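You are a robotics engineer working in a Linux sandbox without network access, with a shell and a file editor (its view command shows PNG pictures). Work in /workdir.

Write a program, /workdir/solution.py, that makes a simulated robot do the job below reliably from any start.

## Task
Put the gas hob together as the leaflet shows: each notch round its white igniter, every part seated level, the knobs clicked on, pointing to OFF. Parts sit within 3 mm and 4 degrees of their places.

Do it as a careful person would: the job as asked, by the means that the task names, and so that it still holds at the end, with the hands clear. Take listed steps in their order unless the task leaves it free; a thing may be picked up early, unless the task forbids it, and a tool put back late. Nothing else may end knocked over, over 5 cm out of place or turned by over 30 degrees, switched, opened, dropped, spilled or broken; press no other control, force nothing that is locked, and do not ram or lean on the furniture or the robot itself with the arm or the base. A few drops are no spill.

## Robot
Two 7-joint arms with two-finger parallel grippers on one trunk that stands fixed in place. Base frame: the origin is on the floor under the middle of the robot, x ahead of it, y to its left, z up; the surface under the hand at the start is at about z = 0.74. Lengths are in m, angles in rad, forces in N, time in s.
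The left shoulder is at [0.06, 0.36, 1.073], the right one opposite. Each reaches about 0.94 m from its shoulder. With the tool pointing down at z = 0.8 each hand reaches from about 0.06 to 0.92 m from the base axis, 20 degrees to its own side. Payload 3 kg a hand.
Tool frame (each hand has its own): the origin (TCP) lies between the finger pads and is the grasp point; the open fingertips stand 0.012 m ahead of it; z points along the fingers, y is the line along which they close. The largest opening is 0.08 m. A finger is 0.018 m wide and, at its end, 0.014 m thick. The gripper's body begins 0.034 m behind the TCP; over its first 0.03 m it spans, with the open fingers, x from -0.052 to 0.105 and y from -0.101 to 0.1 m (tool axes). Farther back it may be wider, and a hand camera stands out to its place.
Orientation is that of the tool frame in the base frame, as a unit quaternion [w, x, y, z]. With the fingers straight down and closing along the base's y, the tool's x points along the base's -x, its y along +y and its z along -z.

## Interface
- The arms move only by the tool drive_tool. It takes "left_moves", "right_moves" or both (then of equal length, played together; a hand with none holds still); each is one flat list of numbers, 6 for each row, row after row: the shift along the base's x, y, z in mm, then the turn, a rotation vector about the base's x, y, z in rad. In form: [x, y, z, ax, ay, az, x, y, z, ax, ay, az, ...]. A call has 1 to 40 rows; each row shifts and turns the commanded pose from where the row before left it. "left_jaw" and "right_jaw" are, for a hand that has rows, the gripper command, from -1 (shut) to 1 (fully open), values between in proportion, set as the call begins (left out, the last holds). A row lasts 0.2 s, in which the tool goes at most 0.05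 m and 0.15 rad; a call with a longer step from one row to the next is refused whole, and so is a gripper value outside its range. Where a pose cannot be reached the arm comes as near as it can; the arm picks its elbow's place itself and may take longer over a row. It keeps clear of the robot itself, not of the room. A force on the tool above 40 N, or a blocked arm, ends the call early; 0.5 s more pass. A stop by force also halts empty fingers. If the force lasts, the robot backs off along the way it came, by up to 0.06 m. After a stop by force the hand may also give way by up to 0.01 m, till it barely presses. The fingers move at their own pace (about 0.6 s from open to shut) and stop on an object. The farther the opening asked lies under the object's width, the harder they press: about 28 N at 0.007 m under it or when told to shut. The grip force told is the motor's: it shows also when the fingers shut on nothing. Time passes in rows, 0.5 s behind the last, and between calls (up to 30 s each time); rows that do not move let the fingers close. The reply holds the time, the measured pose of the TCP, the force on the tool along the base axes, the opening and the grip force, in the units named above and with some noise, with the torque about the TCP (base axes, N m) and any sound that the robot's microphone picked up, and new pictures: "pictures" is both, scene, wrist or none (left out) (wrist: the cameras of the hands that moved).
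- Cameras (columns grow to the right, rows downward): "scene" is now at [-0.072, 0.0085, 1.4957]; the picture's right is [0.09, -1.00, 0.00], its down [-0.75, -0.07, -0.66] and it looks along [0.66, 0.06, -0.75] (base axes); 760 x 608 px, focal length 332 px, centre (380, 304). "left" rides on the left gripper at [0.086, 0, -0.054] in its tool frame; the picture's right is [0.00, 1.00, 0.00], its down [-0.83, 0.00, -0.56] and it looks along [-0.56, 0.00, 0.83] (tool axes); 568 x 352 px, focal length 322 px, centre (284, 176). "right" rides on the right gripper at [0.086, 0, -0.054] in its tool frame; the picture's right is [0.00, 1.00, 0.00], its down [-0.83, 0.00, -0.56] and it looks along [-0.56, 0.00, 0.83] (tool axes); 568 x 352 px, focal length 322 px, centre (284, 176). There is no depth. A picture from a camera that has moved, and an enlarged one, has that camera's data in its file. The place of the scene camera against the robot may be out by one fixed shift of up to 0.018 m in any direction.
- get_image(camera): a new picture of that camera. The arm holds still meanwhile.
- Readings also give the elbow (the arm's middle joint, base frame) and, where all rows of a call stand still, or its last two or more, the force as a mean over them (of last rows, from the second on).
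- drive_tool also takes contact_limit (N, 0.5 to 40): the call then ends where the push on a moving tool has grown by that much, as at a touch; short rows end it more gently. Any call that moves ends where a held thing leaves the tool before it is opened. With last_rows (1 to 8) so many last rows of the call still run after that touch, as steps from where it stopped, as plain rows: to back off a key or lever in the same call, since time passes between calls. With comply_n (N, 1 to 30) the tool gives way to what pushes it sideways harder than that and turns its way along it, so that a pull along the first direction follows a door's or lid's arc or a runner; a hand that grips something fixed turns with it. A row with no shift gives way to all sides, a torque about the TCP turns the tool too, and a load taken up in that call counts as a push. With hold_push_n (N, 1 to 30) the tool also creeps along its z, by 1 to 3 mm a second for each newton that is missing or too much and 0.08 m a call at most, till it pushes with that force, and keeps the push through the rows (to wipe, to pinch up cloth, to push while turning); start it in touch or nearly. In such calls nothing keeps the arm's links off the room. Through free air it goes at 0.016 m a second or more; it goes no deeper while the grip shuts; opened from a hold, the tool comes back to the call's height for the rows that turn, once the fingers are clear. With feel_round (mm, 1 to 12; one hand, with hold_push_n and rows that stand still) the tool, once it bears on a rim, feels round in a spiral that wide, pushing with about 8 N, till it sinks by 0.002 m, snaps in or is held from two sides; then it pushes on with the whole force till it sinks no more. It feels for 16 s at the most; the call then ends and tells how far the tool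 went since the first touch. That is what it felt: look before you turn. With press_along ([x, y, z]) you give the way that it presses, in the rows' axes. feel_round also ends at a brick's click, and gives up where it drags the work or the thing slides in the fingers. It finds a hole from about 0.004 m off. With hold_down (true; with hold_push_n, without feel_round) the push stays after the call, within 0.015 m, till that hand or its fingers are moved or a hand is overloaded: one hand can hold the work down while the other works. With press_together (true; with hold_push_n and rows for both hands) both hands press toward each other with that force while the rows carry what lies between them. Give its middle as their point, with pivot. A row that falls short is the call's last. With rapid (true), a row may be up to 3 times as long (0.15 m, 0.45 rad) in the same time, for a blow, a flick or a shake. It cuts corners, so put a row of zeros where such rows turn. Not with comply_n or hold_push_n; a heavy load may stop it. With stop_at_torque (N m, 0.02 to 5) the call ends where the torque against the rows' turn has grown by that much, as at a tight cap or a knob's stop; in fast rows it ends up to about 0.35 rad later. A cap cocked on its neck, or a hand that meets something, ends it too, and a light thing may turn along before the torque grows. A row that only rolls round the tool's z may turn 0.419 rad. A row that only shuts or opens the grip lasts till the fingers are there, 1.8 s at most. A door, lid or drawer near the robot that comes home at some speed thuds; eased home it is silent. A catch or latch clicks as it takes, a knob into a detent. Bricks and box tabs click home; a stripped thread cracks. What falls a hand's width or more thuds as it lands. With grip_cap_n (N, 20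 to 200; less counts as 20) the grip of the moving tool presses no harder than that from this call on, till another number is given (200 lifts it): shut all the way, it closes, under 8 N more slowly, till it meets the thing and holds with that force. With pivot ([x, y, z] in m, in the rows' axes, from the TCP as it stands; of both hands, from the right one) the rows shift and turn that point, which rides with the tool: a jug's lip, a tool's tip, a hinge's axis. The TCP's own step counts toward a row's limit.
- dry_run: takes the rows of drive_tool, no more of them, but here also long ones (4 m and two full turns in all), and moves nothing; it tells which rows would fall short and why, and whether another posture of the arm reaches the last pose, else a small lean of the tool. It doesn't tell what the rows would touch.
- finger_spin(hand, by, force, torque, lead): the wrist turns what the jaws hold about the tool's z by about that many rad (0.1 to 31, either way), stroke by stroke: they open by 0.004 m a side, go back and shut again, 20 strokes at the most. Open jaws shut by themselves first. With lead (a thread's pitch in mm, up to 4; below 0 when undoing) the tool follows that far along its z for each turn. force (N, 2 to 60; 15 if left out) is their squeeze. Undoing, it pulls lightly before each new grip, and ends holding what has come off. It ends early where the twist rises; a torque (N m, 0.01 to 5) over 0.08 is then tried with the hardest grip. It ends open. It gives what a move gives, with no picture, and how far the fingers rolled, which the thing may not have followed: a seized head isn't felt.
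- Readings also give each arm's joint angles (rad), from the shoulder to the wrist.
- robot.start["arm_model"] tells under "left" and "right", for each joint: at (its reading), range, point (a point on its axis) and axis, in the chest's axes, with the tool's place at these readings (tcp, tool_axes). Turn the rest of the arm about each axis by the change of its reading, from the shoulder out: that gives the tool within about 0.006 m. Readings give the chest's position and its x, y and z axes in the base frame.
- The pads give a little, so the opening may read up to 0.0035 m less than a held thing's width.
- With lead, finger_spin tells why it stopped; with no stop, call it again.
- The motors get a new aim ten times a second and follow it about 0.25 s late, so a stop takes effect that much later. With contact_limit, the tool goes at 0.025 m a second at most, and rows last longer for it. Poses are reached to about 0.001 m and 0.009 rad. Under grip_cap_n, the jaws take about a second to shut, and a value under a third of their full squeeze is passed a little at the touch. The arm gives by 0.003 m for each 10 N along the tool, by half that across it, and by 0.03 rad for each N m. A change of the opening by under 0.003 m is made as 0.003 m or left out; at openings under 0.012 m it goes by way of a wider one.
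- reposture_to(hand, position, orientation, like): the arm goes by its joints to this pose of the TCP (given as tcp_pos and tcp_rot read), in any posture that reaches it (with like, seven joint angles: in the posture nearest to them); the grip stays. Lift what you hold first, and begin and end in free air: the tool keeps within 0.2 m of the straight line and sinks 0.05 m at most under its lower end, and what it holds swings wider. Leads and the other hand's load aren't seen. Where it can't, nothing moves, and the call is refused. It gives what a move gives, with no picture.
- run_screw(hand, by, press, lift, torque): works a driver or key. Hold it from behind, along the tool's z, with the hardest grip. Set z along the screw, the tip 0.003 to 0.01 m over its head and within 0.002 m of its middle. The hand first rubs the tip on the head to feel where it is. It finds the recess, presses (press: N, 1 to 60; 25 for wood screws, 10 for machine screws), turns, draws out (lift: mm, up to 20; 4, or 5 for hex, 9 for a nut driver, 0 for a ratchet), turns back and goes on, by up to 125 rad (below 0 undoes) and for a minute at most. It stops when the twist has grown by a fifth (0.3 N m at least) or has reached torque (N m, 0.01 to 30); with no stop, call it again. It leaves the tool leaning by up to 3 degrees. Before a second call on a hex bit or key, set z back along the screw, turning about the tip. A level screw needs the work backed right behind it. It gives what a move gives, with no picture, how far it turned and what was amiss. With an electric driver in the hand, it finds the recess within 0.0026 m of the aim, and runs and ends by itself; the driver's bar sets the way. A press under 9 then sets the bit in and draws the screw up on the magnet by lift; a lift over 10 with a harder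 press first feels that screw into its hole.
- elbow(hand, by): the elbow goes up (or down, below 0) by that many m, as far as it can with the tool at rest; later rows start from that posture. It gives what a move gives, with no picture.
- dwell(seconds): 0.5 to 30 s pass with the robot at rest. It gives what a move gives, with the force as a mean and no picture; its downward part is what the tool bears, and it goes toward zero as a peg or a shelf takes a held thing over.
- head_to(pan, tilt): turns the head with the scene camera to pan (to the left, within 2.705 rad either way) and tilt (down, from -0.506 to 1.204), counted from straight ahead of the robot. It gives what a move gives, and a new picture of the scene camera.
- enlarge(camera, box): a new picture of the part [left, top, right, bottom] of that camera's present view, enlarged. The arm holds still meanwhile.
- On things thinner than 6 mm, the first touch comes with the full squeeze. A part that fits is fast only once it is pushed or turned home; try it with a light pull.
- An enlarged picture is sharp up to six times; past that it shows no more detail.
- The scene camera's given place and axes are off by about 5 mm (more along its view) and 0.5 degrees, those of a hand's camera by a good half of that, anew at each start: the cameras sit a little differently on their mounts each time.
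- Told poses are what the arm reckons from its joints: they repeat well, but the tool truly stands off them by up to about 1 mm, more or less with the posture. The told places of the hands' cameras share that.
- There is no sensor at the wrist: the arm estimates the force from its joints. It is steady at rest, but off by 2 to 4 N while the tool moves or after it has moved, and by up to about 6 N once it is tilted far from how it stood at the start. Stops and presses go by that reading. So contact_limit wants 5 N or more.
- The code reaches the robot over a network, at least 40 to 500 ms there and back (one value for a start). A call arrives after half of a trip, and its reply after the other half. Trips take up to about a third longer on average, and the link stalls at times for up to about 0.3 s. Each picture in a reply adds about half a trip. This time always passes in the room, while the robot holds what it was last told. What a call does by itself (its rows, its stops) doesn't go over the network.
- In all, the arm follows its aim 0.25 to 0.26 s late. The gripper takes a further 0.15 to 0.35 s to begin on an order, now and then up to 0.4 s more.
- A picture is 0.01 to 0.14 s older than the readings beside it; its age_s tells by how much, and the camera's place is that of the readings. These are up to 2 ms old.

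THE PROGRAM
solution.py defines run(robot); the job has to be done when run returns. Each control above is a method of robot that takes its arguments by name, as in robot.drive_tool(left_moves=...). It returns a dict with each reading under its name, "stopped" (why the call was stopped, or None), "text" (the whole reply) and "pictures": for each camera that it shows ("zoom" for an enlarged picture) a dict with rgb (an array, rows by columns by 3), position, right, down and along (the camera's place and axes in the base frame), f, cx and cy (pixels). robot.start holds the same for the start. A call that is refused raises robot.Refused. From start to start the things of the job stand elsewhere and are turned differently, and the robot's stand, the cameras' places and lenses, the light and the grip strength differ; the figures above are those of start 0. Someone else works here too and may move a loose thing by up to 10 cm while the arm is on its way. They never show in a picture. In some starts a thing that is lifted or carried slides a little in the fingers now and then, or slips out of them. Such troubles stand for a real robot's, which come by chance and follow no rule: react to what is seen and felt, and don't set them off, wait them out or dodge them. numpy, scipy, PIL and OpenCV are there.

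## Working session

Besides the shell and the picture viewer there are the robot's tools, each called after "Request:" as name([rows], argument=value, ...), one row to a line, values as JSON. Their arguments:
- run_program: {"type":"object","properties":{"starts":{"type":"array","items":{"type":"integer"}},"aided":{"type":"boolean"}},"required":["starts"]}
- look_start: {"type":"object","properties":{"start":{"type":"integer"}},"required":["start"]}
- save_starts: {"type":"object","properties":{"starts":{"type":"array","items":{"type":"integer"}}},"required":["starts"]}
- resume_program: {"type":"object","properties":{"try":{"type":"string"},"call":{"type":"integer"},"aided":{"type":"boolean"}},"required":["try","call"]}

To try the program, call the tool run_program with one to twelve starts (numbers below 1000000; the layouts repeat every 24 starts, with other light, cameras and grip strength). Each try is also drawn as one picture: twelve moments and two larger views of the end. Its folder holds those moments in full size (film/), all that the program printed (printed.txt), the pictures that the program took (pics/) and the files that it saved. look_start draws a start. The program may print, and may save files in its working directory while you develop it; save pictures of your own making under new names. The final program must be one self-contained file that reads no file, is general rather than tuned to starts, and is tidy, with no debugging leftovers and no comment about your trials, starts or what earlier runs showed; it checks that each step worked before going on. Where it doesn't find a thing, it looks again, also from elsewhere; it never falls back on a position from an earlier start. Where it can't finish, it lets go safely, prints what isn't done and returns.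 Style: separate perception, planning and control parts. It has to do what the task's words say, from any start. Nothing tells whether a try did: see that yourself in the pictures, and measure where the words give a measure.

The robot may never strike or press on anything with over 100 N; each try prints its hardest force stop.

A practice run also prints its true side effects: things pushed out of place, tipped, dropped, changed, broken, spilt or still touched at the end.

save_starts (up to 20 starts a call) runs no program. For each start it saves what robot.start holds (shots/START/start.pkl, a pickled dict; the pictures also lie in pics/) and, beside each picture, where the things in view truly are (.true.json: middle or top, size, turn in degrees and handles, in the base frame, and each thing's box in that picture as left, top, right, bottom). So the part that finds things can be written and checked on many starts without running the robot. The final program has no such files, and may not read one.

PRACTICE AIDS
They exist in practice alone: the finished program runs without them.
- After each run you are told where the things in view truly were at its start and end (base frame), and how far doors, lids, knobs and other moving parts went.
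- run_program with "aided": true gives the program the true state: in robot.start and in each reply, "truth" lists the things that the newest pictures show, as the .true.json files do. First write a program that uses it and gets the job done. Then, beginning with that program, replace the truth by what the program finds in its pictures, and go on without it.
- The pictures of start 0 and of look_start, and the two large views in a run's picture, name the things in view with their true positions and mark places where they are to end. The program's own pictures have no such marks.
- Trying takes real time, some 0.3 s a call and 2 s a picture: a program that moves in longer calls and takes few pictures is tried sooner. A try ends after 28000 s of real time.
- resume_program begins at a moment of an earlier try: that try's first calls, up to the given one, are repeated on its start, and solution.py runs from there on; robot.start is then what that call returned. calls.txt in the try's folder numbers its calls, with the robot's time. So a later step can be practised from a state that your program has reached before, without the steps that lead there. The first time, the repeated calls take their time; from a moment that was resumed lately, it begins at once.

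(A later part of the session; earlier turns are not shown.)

View /tmp/a.png

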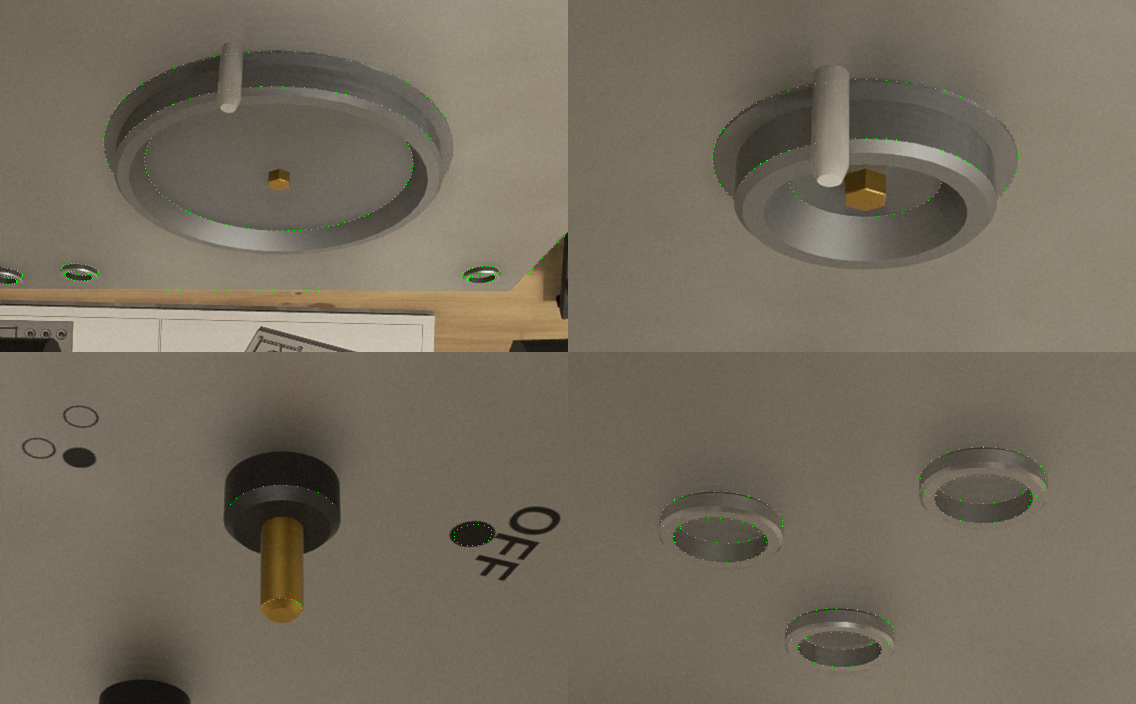

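```bash
cd /workdir && ls && wc -l src/* dev/*.py && cat src/0_head.py src/1_kit.py
```

```text
dev
pics
runs
shots
solution.py
src
start0
   69 src/0_head.py
  161 src/1_kit.py
  147 src/2_perception.py
   52 dev/ba0.py
   39 dev/base.py
   22 dev/geo.py
   42 dev/lib.py
    9 dev/mont.py
   45 dev/rz.py
  586 total
"""Puts a three-burner gas hob together in the order of its leaflet.

The file has five parts: the shapes of the kit and of the hand, perception,
planning, control, and the job that ties them together. Lengths are in metres
unless a name or a comment says millimetres; poses are 4 x 4 matrices.
"""
from dataclasses import dataclass
from functools import lru_cache

import cv2
import numpy as np
from scipy import ndimage
from scipy.optimize import least_squares
from scipy.spatial.transform import Rotation

MM = 0.001
DEG = np.pi / 180
UP = np.array([0.0, 0.0, 1.0])


def shift(x=0.0, y=0.0, z=0.0):
    pose = np.eye(4)
    pose[:3, 3] = x, y, z
    return pose


def turn(x=0.0, y=0.0, z=0.0):
    pose = np.eye(4)
    pose[:3, :3] = Rotation.from_rotvec([x, y, z]).as_matrix()
    return pose


def inverse(pose):
    return np.linalg.inv(pose)


def apply(pose, points):
    return np.asarray(points) @ pose[:3, :3].T + pose[:3, 3]


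def nudged(pose, step):
    """The pose shifted by step[:3] and turned about its origin by step[3:], in base axes."""
    result = turn(*step[3:]) @ pose
    result[:3, 3] = pose[:3, 3] + step[:3]
    return result


def difference(goal, pose):
    """The step that nudges pose onto goal."""
    rotation = Rotation.from_matrix(goal[:3, :3] @ pose[:3, :3].T)
    return np.r_[goal[:3, 3] - pose[:3, 3], rotation.as_rotvec()]


def yaw_of(pose):
    return np.arctan2(pose[1, 0] - pose[0, 1], pose[0, 0] + pose[1, 1])


def tilt_of(pose):
    return np.arccos(np.clip(pose[2, 2], -1, 1))


def levelled(pose):
    return shift(*pose[:3, 3]) @ turn(z=yaw_of(pose))


def wrapped(angle, period=2 * np.pi):
    return (angle + period / 2) % period - period / 2


# ---------------------------------------------------------------------------
# Shapes of the kit and of the hand
# ---------------------------------------------------------------------------

class Shape:
    """Solids (boxes and turned bodies) and the edges that show on them; built in mm."""

    def __init__(self):
        self.points = np.zeros((0, 3))
        self.tangents = np.zeros((0, 3))
        self.boxes = []
        self.lathes = []

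    def add_edges(self, points, tangents):
        self.points = np.r_[self.points, points * MM]
        self.tangents = np.r_[self.tangents, tangents]
        return self

    def circles(self, *circles, at=(0, 0), gap=0):
        """Circles (radius, height), each broken by a gap of that width on its -x side."""
        for radius, height in circles:
            count = int(np.clip(4 * radius, 20, 120))
            angle = (np.arange(count) + 0.5) * 2 * np.pi / count
            cos, sin = np.cos(angle), np.sin(angle)
            keep = (cos > 0) | (abs(radius * sin) >= gap / 2)
            points = np.c_[at[0] + radius * cos, at[1] + radius * sin, np.full(count, height)]
            self.add_edges(points[keep], np.c_[-sin, cos, 0 * cos][keep])
        return self

    def line(self, start, end, spacing=2.5):
        start, span = np.array(start, float), np.subtract(end, start)
        length = np.linalg.norm(span)
        count = max(2, round(length / spacing))
        share = (np.arange(count)[:, None] + 0.5) / count
        return self.add_edges(start + share * span, np.tile(span / length, (count, 1)))

    def box(self, low, high):
        self.boxes.append((np.array(low) * MM, np.array(high) * MM, np.eye(4)))
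        return self

    def lathe(self, top, bottom=None, at=(0, 0)):
        """A turned body between two outlines of (radius, height), listed from the axis out."""
        top = np.array(top, float) * MM
        bottom = top[[0, -1]] * [1, 0] if bottom is None else np.array(bottom, float) * MM
        self.lathes.append((np.array(at) * MM, top.T, bottom.T))
        return self

    def fourfold(self):
        """Repeats the edges and boxes made so far at each quarter turn."""
        turns = [turn(z=k * np.pi / 2) for k in range(4)]
        self.points = np.concatenate([apply(t, self.points) for t in turns])
        self.tangents = np.concatenate([apply(t, self.tangents) for t in turns])
        self.boxes = [(low, high, t @ frame) for t in turns for low, high, frame in self.boxes]
        return self

    def hides(self, points, eye):
        """Which of the points lie behind a solid as seen from the eye."""
        rays = eye - points
        length = np.linalg.norm(rays, axis=1)
        rays /= length[:, None]
        rays[abs(rays) < 1e-9] = 1e-9
        hidden = np.zeros(len(points), bool)
        for low, high, frame in self.boxes:
            origin, way = points @ frame[:3, :3], rays @ frame[:3, :3] + 1e-12
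            a, b = (low + 0.3 * MM - origin) / way, (high - 0.3 * MM - origin) / way
            enter, leave = np.minimum(a, b).max(1), np.maximum(a, b).min(1)
            hidden |= (leave > np.maximum(enter, 0.5 * MM)) & (enter < length)
        for at, top, bottom in self.lathes:
            a = (bottom[1].min() - points[:, 2]) / rays[:, 2]
            b = (top[1].max() - points[:, 2]) / rays[:, 2]
            enter = np.maximum(np.minimum(a, b), 0.7 * MM)
            leave = np.minimum(np.maximum(a, b), length)
            march = enter[:, None] + (leave - enter)[:, None] * np.linspace(0, 1, 20) ** 1.5
            probe = points[:, None] + march[..., None] * rays[:, None]
            r, z = np.hypot(probe[..., 0] - at[0], probe[..., 1] - at[1]), probe[..., 2]
            inside = ((z < np.interp(r, *top, left=-1, right=-1) - 0.1 * MM)
                      & (z > np.interp(r, *bottom)))
            hidden |= inside.any(1) & (leave > enter)
        return hidden


def notch_edges(radius, height):
    """The rim notch that takes the igniter; it opens towards -x."""
    shape, back, half = Shape(), 8 - radius, NOTCH / 2
    mouth = -np.sqrt(radius ** 2 - half ** 2)
    for y in (-half, half):
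        shape.line((back, y, height), (mouth + 2, y, height), 0.6)
        shape.line((mouth, y, 0.5), (mouth, y, height - 2), 0.6)
    return shape.line((back, -half, height), (back, half, height), 1)


def wok_base_shape():
    return (Shape().circles((62, 10.4), (60, 12), gap=NOTCH + 2)
            .circles((39, 18.3), (37.5, 20), (35.5, 20), (15, 24), (10, 24), (15, 12))
            .lathe([(0, 12), (62, 12)], [(0, 0), (62, 0)])
            .lathe([(35.5, 20), (37.5, 20), (39, 18.3)], [(35.5, 12), (39, 12)])
            .lathe([(9, 23), (10, 24), (15, 24)], [(9, 12), (15, 12)]))


def crown_shape(r):
    return (Shape().circles((r, 8.4), (r - 2, 10), gap=NOTCH + 2)
            .circles((r - 8, 20), (r - 12, 20), (7, 13))
            .lathe([(0, 13), (r - 13, 13), (r - 13, 19), (r - 12, 20), (r - 8, 20),
                    (r - 8, 10), (r - 2, 10), (r, 8.4)]))


def cap_shape(r):
    return (Shape().circles((r, 9), (r, 5))
            .lathe([(0, 12), (r / 2, 11.3), (r - 2, 9.7), (r, 9)], [(0, 5), (r, 5)]))


def support_shape(half, tip):
    """A square frame on four feet, with an arm that reaches in from each side."""
    shape, outer, inner = Shape(), half + 4.5, half - 4.5
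    shape.line((outer, -outer, 17), (outer, outer, 17), 4)
    shape.line((outer, -outer, 8), (outer, outer, 8), 4)
    shape.line((inner, -inner, 17), (inner, inner, 17), 4)
    shape.line((inner, -inner, 8), (inner, inner, 8), 4)
    for y in (-3.5, 3.5):
        shape.line((tip, y, 55), (outer, y, 55))
        shape.line((tip, y, 45), (inner, y, 45))
        shape.line((outer, y, 17), (outer, y, 55))
    shape.line((tip, -3.5, 55), (tip, 3.5, 55), 1.5)
    shape.box((inner, -outer, 8), (outer, outer, 17))
    shape.box((tip, -3.5, 45), (outer, 3.5, 55))
    shape.box((inner, -3.5, 17), (outer, 3.5, 45))
    return shape.fourfold()


NOTCH = 11
SEATS = {"wok": (85, 100, 62), "large": (105, -115, 38), "small": (-95, -115, 31)}
SPINDLES = [(-149, 170), (-149, 100), (-149, 30)]
IGNITER_TURN = 10 * DEG
PLATE = (200, 215, 40)


def hob_shape():
    """The hob, with its origin in the middle of the plate's top and the knobs towards -x."""
    shape, (x, y, depth) = Shape(), PLATE
    for sign in (-1, 1):
        shape.line((sign * x, -y, 0), (sign * x, y, 0), 6)
        shape.line((-x, sign * y, 0), (x, sign * y, 0), 6)
    shape.box((-x, -y, -depth), (x, y, 0))
    for name, (x, y, r) in SEATS.items():
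        shape.circles((r - 4.7, 0.2), (r - 8.8, 8.5), (r - 10.4, 10), (r - 14, 10),
                      (r - 18, 2.6), at=(x, y))
        shape.lathe([(0, 2.6), (r - 18, 2.6), (r - 14, 10), (r - 10.4, 10), (r - 8.8, 8.5)],
                    at=(x, y))
        shape.lathe([(0, 20), (2.5, 20)], at=(x - (r - 2) * np.cos(IGNITER_TURN),
                                              y - (r - 2) * np.sin(IGNITER_TURN)))
        half = 95 if name == "wok" else 80
        for at in [(x + dx, y + dy) for dx in (-half, half) for dy in (-half, half)]:
            shape.circles((6.3, 3), (8.3, 2), (8.3, 0), at=at)
            shape.lathe([(6.3, 3), (7.5, 3), (8.3, 2)], at=at)
    for x, y in SPINDLES:
        shape.circles((8.5, 0), (8.5, 6), (7, 7.5), (2.9, 21), at=(x, y))
        shape.circles((3, 0), at=(x + 30, y))
        shape.lathe([(0, 22), (3, 21), (3, 7.5), (7, 7.5), (8.5, 6)], at=(x, y))
    return shape
```

```bash
cd /workdir && cat src/2_perception.py dev/lib.py dev/base.py dev/geo.py dev/mont.py
```

```text
# ---------------------------------------------------------------------------
# Perception
# ---------------------------------------------------------------------------

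class View:
    """A picture and its camera; mount is the camera's true pose in its told frame."""

    def __init__(self, picture, mount, screens=()):
        u, _, vt = np.linalg.svd(np.c_[picture["right"], picture["down"], picture["along"]])
        self.told = shift(*picture["position"])
        self.told[:3, :3] = u @ vt
        self.pose = self.told @ mount
        self.f = picture["f"]
        self.centre = np.array([picture["cx"], picture["cy"]]) - 0.5
        self.rgb = picture["rgb"]
        self.size = np.array(self.rgb.shape[1::-1])
        self.screens = list(screens)
        self.log = np.log(cv2.GaussianBlur(self.rgb.astype(np.float32), (0, 0), 0.8) + 20)
        self.slope = [cv2.Sobel(self.log, -1, 1 - k, k, scale=1 / 8) for k in (0, 1)]
        self.grain = float(np.median(np.linalg.norm(self.slope[0][::3, ::3], axis=-1)))

    @property
    def eye(self):
        return self.pose[:3, 3]

    def project(self, points):
        """The pixels and depths of points."""
        local = (points - self.eye) @ self.pose[:3, :3]
        depth = np.maximum(local[..., 2], 1e-3)
        return self.centre + self.f * local[..., :2] / depth[..., None], depth

    def frames(self, pixels, border=2):
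        return ((pixels >= border) & (pixels < self.size - 1 - border)).all(-1)

    def sees(self, points, screens=()):
        """Which points are in the picture and behind none of the (shape, pose) screens."""
        seen = self.frames(self.project(points)[0])
        for shape, pose in [*screens, *self.screens]:
            back = inverse(pose)
            seen[seen] = ~shape.hides(apply(back, points[seen]), apply(back, self.eye))
        return seen


def sample(image, pixels):
    pixels = pixels.astype(np.float32)
    return cv2.remap(image, pixels[..., 0], pixels[..., 1], cv2.INTER_LINEAR,
                     borderMode=cv2.BORDER_REPLICATE)


class EdgeProbe:
    """The picture's edges near those of a shape, searched square to each of the latter."""

    def __init__(self, view, shape, pose, screens, span):
        points = apply(pose, shape.points)
        self.seen = view.sees(points, [(shape, pose), *screens])
        points = points[self.seen]
        pixels, depth = view.project(points)
        ahead = points + 0.1 * MM * shape.tangents[self.seen] @ pose[:3, :3].T
        along = view.project(ahead)[0] - pixels
        along /= np.linalg.norm(along, axis=1, keepdims=True) + 1e-12
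        across = along[:, ::-1] * [1, -1]
        self.pixel = depth / view.f
        slant = ((pixels - view.centre) * across).sum(1) / view.f
        normal = np.c_[across, -slant] @ view.pose[:3, :3].T
        self.jacobian = np.c_[normal, np.cross(points - pose[:3, 3], normal)]
        self.offsets = np.zeros((len(points), 0))
        self.weights = np.zeros((len(points), 0))
        if len(points):
            self.find_edges(view, pixels, along, across, span)

    def find_edges(self, view, pixels, along, across, span):
        reach = int(np.clip(span / np.median(self.pixel), 3, 150)) + 1
        line = pixels[:, None] + np.arange(-reach, reach + 1)[:, None] * across[:, None]
        gx, gy = [sum(sample(slope, line + k * along[:, None]) for k in (-1.5, 0, 1.5)) / 3
                  for slope in view.slope]
        square, askew = [np.linalg.norm(gx * way[:, None, :1] + gy * way[:, None, 1:], axis=-1)
                         for way in (across, along)]
        left, middle, right = square[:, :-2], square[:, 1:-1], square[:, 2:]
        strength = np.maximum(middle - 1.5 * askew[:, 1:-1] - 1.5 * view.grain, 0)
        strength *= (middle > left) & (middle >= right) & view.frames(line[:, 1:-1])
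        fraction = 0.5 * (right - left) / np.maximum(2 * middle - left - right, 1e-9)
        best = np.argsort(-strength, axis=1)[:, :8]
        place = best + 1 - reach + np.take_along_axis(fraction.clip(-0.5, 0.5), best, 1)
        strength = np.take_along_axis(strength, best, 1)
        self.offsets = place * self.pixel[:, None]
        self.weights = strength / (strength + 0.01 + 2 * view.grain)

    def affinity(self, step, width):
        """How well each found edge matches its model edge, once that has moved by step."""
        miss = self.offsets - (self.jacobian @ step)[:, None]
        width = np.maximum(width, 0.8 * self.pixel)[:, None]
        return self.weights * np.exp(-0.5 * (miss / width) ** 2), miss, width

    def scores(self, steps, width):
        """The summed match for each of many steps."""
        if not self.offsets.size:
            return np.zeros(len(steps))
        moves = self.jacobian @ steps.T
        pitch = width / 2
        count = int(abs(moves).max() / pitch) + 2
        miss = self.offsets[:, :, None] - np.arange(-count, count + 1) * pitch
        width = np.maximum(width, 0.8 * self.pixel)[:, None, None]
        table = (self.weights[:, :, None] * np.exp(-0.5 * (miss / width) ** 2)).max(1)
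        return np.take_along_axis(table, np.rint(moves / pitch).astype(int) + count, 1).sum(0)


@dataclass
class Fit:
    pose: np.ndarray
    quality: float
    share: float


def fit(shape, pose, views, freedom, span=3 * MM, screens=()):
    """Moves the pose until the shape's edges lie on those in the views.

    freedom gives, for each of the six ways to move (base axes), by how much the given
    pose may be off; span is the reach of the first, exhaustive search over shifts.
    The quality tells how well the visible edges matched, the share how many are visible.
    """
    first, freedom = pose, np.maximum(freedom, 1e-7)
    searched = freedom[:3] >= span / 2
    if searched.any():
        ticks = np.linspace(-span, span, 25 if searched.sum() < 3 else 15)
        grid = np.meshgrid(*[ticks if free else [0.0] for free in searched], 0, 0, 0)
        steps = np.stack(grid, -1).reshape(-1, 6)
        score = sum(EdgeProbe(view, shape, pose, screens, 1.6 * span)
                    .scores(steps, 0.7 * (ticks[1] - ticks[0])) for view in views)
        pose = nudged(pose, steps[np.argmax(score)])
    for widths in ((span / 3, span / 5), (span / 8, span / 12), (0.15 * MM, 0.1 * MM)):
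        probes = [EdgeProbe(view, shape, pose, screens, 4 * widths[0]) for view in views]
        step, drift = np.zeros(6), difference(pose, first)
        for width in np.repeat(widths, 6):
            normal, pull = np.diag(freedom ** -2.0), -(drift + step) / freedom ** 2
            for probe in probes:
                match, miss, blur = probe.affinity(step, width)
                match *= 0.2 / (match.sum(1, keepdims=True) + 0.3) / blur ** 2
                normal += probe.jacobian.T @ (probe.jacobian * match.sum(1)[:, None])
                pull += probe.jacobian.T @ (match * miss).sum(1)
            step += np.linalg.solve(normal, pull)
        pose = nudged(pose, step)
    match = np.concatenate([probe.affinity(step, 0.3 * MM)[0].max(1, initial=0)
                            for probe in probes])
    share = np.any([probe.seen for probe in probes], axis=0).mean()
    return Fit(pose, float(match.mean()) if len(match) else 0.0, float(share))


import glob,json,os,pickle,time,sys
_src=''.join(open(f).read() for f in sorted(glob.glob('/workdir/src/*.py')))
open('/tmp/_all.py','w').write(_src)
exec(compile(_src,'/tmp/_all.py','exec'))
np.set_printoptions(precision=4,suppress=True,linewidth=200)
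def loadpic(path):
    j=json.load(open(path[:-4]+'.json')); j={k:np.array(v) if isinstance(v,list) else v for k,v in j.items()}
    j['rgb']=cv2.imread(path)[:,:,::-1].copy(); return j
def mount0(h):
    c=pickle.load(open('/workdir/dev/cal0.pkl','rb'))[h]; return shift(*c[:3])@turn(*c[3:6])
def overlay(view,items,scale=1,screens=()):
    im=cv2.resize(view.rgb[:,:,::-1],None,fx=scale,fy=scale,interpolation=cv2.INTER_CUBIC)
    for shape,pose in items:
        P=apply(pose,shape.points); s=view.sees(P,[(shape,pose),*screens]); uv=(view.project(P[s])[0]+0.5)*scale-0.5
        for u,v in np.rint(uv).astype(int): im[max(v,0):v+1,max(u,0):u+1]=(0,255,0)
    return im
def desc(p): return '%.4f %.4f %.4f yaw %.2f tilt %.2f'%(*p[:3,3],yaw_of(p)/DEG,tilt_of(p)/DEG)
def refine(build,params,obs,freedom,width=0.5e-3,iters=4,fixed=()):
    """obs: list of [view,pose]; jointly fits shape parameters (mm) and per-view poses"""
    names=[k for k in params if k not in fixed]; params=dict(params)
    for it in range(iters):
        S=build(**params); dP=[]
        for k in names:
            S2=build(**{**params,k:params[k]+1e-4})
            if S2.points.shape!=S.points.shape: S2=build(**{**params,k:params[k]-1e-4}); dP.append((S.points-S2.points)/1e-4)
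            else: dP.append((S2.points-S.points)/1e-4)
        dP=np.array(dP); n=len(names); N=n+6*len(obs); pr=[]
        for v,p in obs:
            e=EdgeProbe(v,S,p,(),4*width); Jp=np.einsum('kij,ij->ik',dP[:,e.seen]@p[:3,:3].T,e.jacobian[:,:3]); e.jacobian=np.c_[Jp,e.jacobian]; pr.append(e)
        x=np.zeros(N); w=width*(0.3/1)**(it/(iters-1))
        for _ in range(10):
            prior=np.r_[np.full(n,1/3.0**2),np.tile(np.maximum(freedom,1e-7)**-2.0,len(obs))]; H=np.diag(prior); g=-prior*x
            for i,e in enumerate(pr):
                ix=np.r_[np.arange(n),n+6*i+np.arange(6)]
                m,miss,b=e.affinity(x[ix],w); m*=0.2/(m.sum(1,keepdims=True)+0.3)/b**2
                H[np.ix_(ix,ix)]+=e.jacobian.T@(e.jacobian*m.sum(1)[:,None]); g[ix]+=e.jacobian.T@(m*miss).sum(1)
            x+=np.linalg.solve(H,g)
        for k,d in zip(names,x): params[k]+=d
        for i,o in enumerate(obs): o[1]=nudged(o[1],x[n+6*i:n+6*i+6])
    sd=np.sqrt(np.diag(np.linalg.inv(H)))[:n]
    print(' '.join('%s=%.2f(%.2f)'%(k,params[k],s) for k,s in zip(names,sd)))
    return params
import numpy as np, os, sys, time
from scipy.spatial.transform import Rotation as Rot
DOWN = np.diag([-1.0, 1.0, -1.0])
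def Rz(a): return Rot.from_rotvec([0,0,a]).as_matrix()
def Ry(a): return Rot.from_rotvec([0,a,0]).as_matrix()
def Rx(a): return Rot.from_rotvec([a,0,0]).as_matrix()
def log(*a):
    with open('log.txt','a') as f: print(*a,file=f)
class Bot:
    def __init__(s, robot):
        s.r=robot; s.last=robot.start
    def pose(s,h):
        q=s.last[h+'_tcp_rot']
        return np.array(s.last[h+'_tcp_pos']), Rot.from_quat([q[1],q[2],q[3],q[0]]).as_matrix()
    def go(s,h,p,R,step=0.045,**kw):
        p0,R0=s.pose(h); d=np.array(p)-p0; w=Rot.from_matrix(R@R0.T).as_rotvec()
        n=int(max(1,np.ceil(np.linalg.norm(d)/step),np.ceil(np.linalg.norm(w)/0.14)))
        rows=[float(x) for x in np.r_[d*1000/n,w/n]]*n
        s.last=s.r.drive_tool(**{h+'_moves':rows},**kw)
        p1,R1=s.pose(h)
        log('go',h,np.round(p,4),'err',np.round((p1-p)*1000,1),np.round(Rot.from_matrix(R1@R.T).as_rotvec(),3),s.last['stopped'],s.last['clock'],s.last[h+'_joint angles'])
        return s.last
import cv2
CAM_P=np.array([0.086,0,-0.054])
def proj(p,P):
    d=np.asarray(P)-p['position']; z=d@p['along']
    return np.stack([p['cx']+p['f']*(d@p['right'])/z,p['cy']+p['f']*(d@p['down'])/z],-1)
def zoom_at(robot,h,pic,P,rad,name=None):
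    u,v=proj(pic,P); z=(np.asarray(P)-pic['position'])@pic['along']; H,W=pic['rgb'].shape[:2]
    hh=max(pic['f']*rad/z,H/12); hw=hh*W/H
    hh=min(hh,H/2); hw=min(hw,W/2)
    u=np.clip(u,hw,W-hw); v=np.clip(v,hh,H-hh)
    r=robot.enlarge(camera=h,box=[int(u-hw),int(v-hh),int(u+hw),int(v+hh)])
    z=r['pictures']['zoom']
    if name: cv2.imwrite(name+'.png',z['rgb'][::-1,::-1,::-1] if h!='scene' else z['rgb'][:,:,::-1])
    return z
def aim(P,R,dist,up=0.0):
    a=np.arctan2(0.56,0.83)-up
    return np.array(P)-R@(CAM_P+dist*np.array([-np.sin(a),0,np.cos(a)]))
import json,glob,numpy as np,cv2
from scipy.spatial.transform import Rotation as Rot
from scipy.optimize import least_squares
np.set_printoptions(precision=4,suppress=True,linewidth=200)
class V:
    def __init__(s,path,cal=None):
        j=json.load(open(path[:-4]+'.json')); s.img=cv2.imread(path); s.path=path
        M=np.array([j['right'],j['down'],j['along']]).T; u,_,vt=np.linalg.svd(M)
        s.R0=u@vt; s.p0=np.array(j['position']); s.f0=j['f']; s.c=np.array([j['cx'],j['cy']])
        s.set(np.zeros(7) if cal is None else cal)
    def set(s,cal):
        s.R=s.R0@Rot.from_rotvec(cal[3:6]).as_matrix(); s.p=s.p0+s.R0@cal[:3]; s.f=s.f0*(1+(cal[6] if len(cal)>6 else 0)); return s
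    def proj(s,P):
        d=(np.asarray(P)-s.p)@s.R
        return s.c-0.5+s.f*d[...,:2]/d[...,2:]
    def hit(s,uv,z):
        uv=np.asarray(uv,float); d=np.concatenate([(uv-s.c+0.5)/s.f,np.ones(uv.shape[:-1]+(1,))],-1)@s.R.T
        return s.p+d*((z-s.p[2])/d[...,2:])
    def top(s,c,half,z,res):
        g=np.arange(-half,half,res); X,Y=np.meshgrid(c[0]-g,c[1]-g,indexing='ij')
        uv=s.proj(np.stack([X,Y,X*0+z],-1)).astype(np.float32)
        return cv2.remap(s.img,uv[...,0],uv[...,1],cv2.INTER_CUBIC)
import sys
from PIL import Image, ImageDraw
out=sys.argv[1]; cols=int(sys.argv[2]); fs=sys.argv[3:]
ims=[Image.open(f).convert('RGB') for f in fs]
w=max(i.width for i in ims); h=max(i.height for i in ims)
W=Image.new('RGB',(w*cols,h*((len(ims)+cols-1)//cols)))
for k,(f,i) in enumerate(zip(fs,ims)):
    W.paste(i,((k%cols)*w,(k//cols)*h)); ImageDraw.Draw(W).text(((k%cols)*w+3,(k//cols)*h+3),f.split('/')[-1],fill=(255,255,0))
W.save(out); print(W.size)
```

View /workdir/start0/pics/000_scene.png

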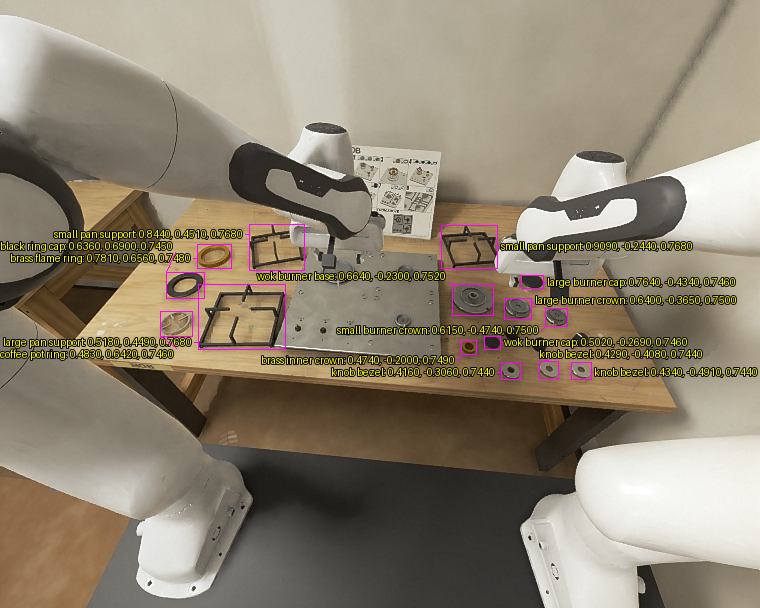

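```bash
cd /workdir && cat solution.py && ls runs/ && ls runs/009_start0/pics && python3 dev/mont.py /tmp/m.png 2 $(ls runs/009_start1/pics/*.png | sed -n 4,7p)
```

```text
import numpy as np, os, sys, time
from scipy.spatial.transform import Rotation as Rot
DOWN = np.diag([-1.0, 1.0, -1.0])
def Rz(a): return Rot.from_rotvec([0,0,a]).as_matrix()
def Ry(a): return Rot.from_rotvec([0,a,0]).as_matrix()
def Rx(a): return Rot.from_rotvec([a,0,0]).as_matrix()
def log(*a):
    with open('log.txt','a') as f: print(*a,file=f)
class Bot:
    def __init__(s, robot):
        s.r=robot; s.last=robot.start
    def pose(s,h):
        q=s.last[h+'_tcp_rot']
        return np.array(s.last[h+'_tcp_pos']), Rot.from_quat([q[1],q[2],q[3],q[0]]).as_matrix()
    def go(s,h,p,R,step=0.045,**kw):
        p0,R0=s.pose(h); d=np.array(p)-p0; w=Rot.from_matrix(R@R0.T).as_rotvec()
        n=int(max(1,np.ceil(np.linalg.norm(d)/step),np.ceil(np.linalg.norm(w)/0.14)))
        rows=[float(x) for x in np.r_[d*1000/n,w/n]]*n
        s.last=s.r.drive_tool(**{h+'_moves':rows},**kw)
        p1,R1=s.pose(h)
        log('go',h,np.round(p,4),'err',np.round((p1-p)*1000,1),np.round(Rot.from_matrix(R1@R.T).as_rotvec(),3),s.last['stopped'],s.last['clock'],s.last[h+'_joint angles'])
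        return s.last
import cv2
CAM_P=np.array([0.086,0,-0.054])
def proj(p,P):
    d=np.asarray(P)-p['position']; z=d@p['along']
    return np.stack([p['cx']+p['f']*(d@p['right'])/z,p['cy']+p['f']*(d@p['down'])/z],-1)
def zoom_at(robot,h,pic,P,rad,name=None):
    u,v=proj(pic,P); z=(np.asarray(P)-pic['position'])@pic['along']; H,W=pic['rgb'].shape[:2]
    hh=max(pic['f']*rad/z,H/12); hw=hh*W/H
    hh=min(hh,H/2); hw=min(hw,W/2)
    u=np.clip(u,hw,W-hw); v=np.clip(v,hh,H-hh)
    r=robot.enlarge(camera=h,box=[int(u-hw),int(v-hh),int(u+hw),int(v+hh)])
    z=r['pictures']['zoom']
    if name: cv2.imwrite(name+'.png',z['rgb'][::-1,::-1,::-1] if h!='scene' else z['rgb'][:,:,::-1])
    return z
def aim(P,R,dist,up=0.0):
    a=np.arctan2(0.56,0.83)-up
    return np.array(P)-R@(CAM_P+dist*np.array([-np.sin(a),0,np.cos(a)]))
def run(robot):
    b=Bot(robot)
    b.go('right',[0.45,-0.55,1.15],DOWN)
    r=b.go('left',[0.45,0.6,1.15],DOWN,pictures='scene')
    p=r['pictures']['scene']
    uv=proj(p,np.array([[x,y,0.74] for x in (0.34,1.02) for y in (-0.6,0.88)]))
    l,t=np.maximum(uv.min(0),0); rr,bb=np.minimum(uv.max(0),[760,608])
    w=250;h=200; n=int(np.ceil((rr-l)/w)); m=int(np.ceil((bb-t)/h))
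    log(l,t,rr,bb,n,m)
    for i in range(n):
        x=min(int(l)+i*w,760-w); y=int((t+bb-h)/2)
        robot.enlarge(camera='scene',box=[x,y,x+w,y+h])
    robot.get_image(camera='right')
    robot.get_image(camera='left')
    for yaw in (0,1.0,-1.0):
        R=Rz(yaw)@DOWN
        b.go('left',aim([0.6,0.16,0.78],R,0.31),R)
        robot.drive_tool(left_moves=[0]*12,pictures='wrist')
002_start1
004_start0
005_start0
006_start0
007_start0
008_start0
009_start0
009_start1
009_start10
009_start11
009_start2
009_start3
009_start4
009_start5
009_start6
009_start7
009_start8
009_start9
000_left.json
000_left.png
000_right.json
000_right.png
000_scene.json
000_scene.png
002_scene.json
002_scene.png
003_zoom.json
003_zoom.png
004_zoom.json
004_zoom.png
005_zoom.json
005_zoom.png
006_right.json
006_right.png
007_left.json
007_left.png
010_left.json
010_left.png
012_left.json
012_left.png
015_left.json
015_left.png
(1520, 1216)
```

View /tmp/m.png

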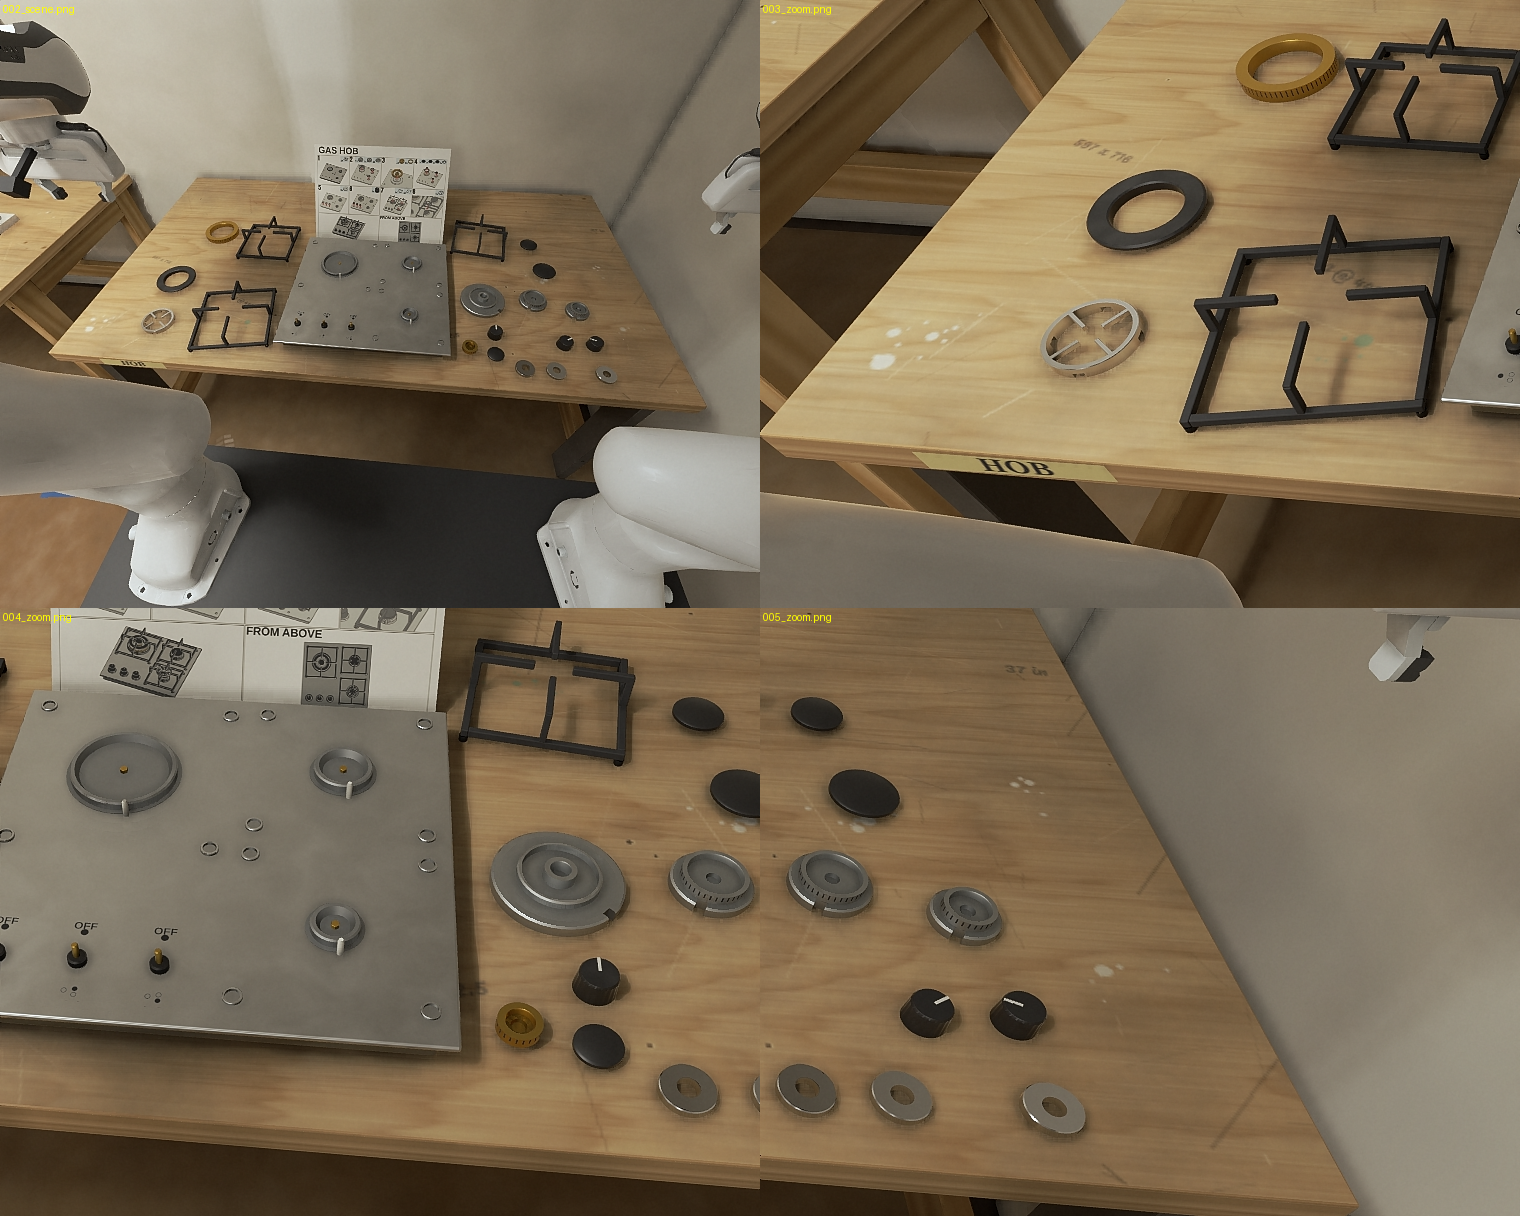

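```bash
cd /workdir && python3 - <<'E'
import cv2,numpy as np,glob
ims=[]
for s in range(12):
    f=sorted(glob.glob(f'runs/009_start{s}/pics/*_scene.png'))[-1]
    im=cv2.imread(f)[110:440]; ims.append(cv2.resize(im,None,fx=0.7,fy=0.7,interpolation=cv2.INTER_AREA))
cv2.imwrite('/tmp/m.png',np.vstack([np.hstack(ims[i:i+3]) for i in range(0,12,3)]))
E
ls runs/005_start0/pics | grep zoom.png | tr '\n' ' '; python3 -c "
import json
t=json.load(open('/workdir/shots/0/pics/000_scene.true.json')) if False else None
import glob
for f in glob.glob('/workdir/shots/0/**/*scene.true.json',recursive=True):
    t=json.load(open(f)); print(str(t)[:600]); 
    L=t if isinstance(t,list) else t[list(t)[0]]
    print([(i,x.get('name')) for i,x in enumerate(L)])
"
```

```text
006_zoom.png 007_zoom.png 008_zoom.png 009_zoom.png 010_zoom.png 011_zoom.png 012_zoom.png 016_zoom.png 019_zoom.png 021_zoom.png 024_zoom.png 026_zoom.png 029_zoom.png 031_zoom.png 034_zoom.png 036_zoom.png 039_zoom.png 041_zoom.png 044_zoom.png 046_zoom.png 049_zoom.png 051_zoom.png 054_zoom.png 056_zoom.png 059_zoom.png 061_zoom.png 064_zoom.png 066_zoom.png 069_zoom.png 071_zoom.png 074_zoom.png 076_zoom.png 079_zoom.png 081_zoom.png 084_zoom.png {'time_s': 0.0, 'things': [{'name': 'wok burner base', 'centre': [0.664, -0.23, 0.752], 'size': [0.124, 0.122, 0.024], 'yaw': -58.0, 'tilt': 0, 'foot_top_z': [0.74, 0.764], 'box': [452, 284, 493, 315]}, {'name': 'brass flame ring', 'centre': [0.781, 0.656, 0.748], 'size': [0.108, 0.108, 0.016], 'yaw': -101.0, 'tilt': 0, 'foot_top_z': [0.74, 0.756], 'box': [197, 244, 231, 268]}, {'name': 'black ring cap', 'centre': [0.636, 0.69, 0.745], 'size': [0.112, 0.112, 0.011], 'yaw': -100.0, 'tilt': 0, 'foot_top_z': [0.74, 0.751], 'box': [166, 272, 204, 298]}, {'name': 'brass inner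 crown', 'centre': [0.4Traceback (most recent call last):
  File "<string>", line 8, in <module>
    print([(i,x.get('name')) for i,x in enumerate(L)])
                                        ~~~~~~~~~^^^
TypeError: 'float' object is not iterable
```

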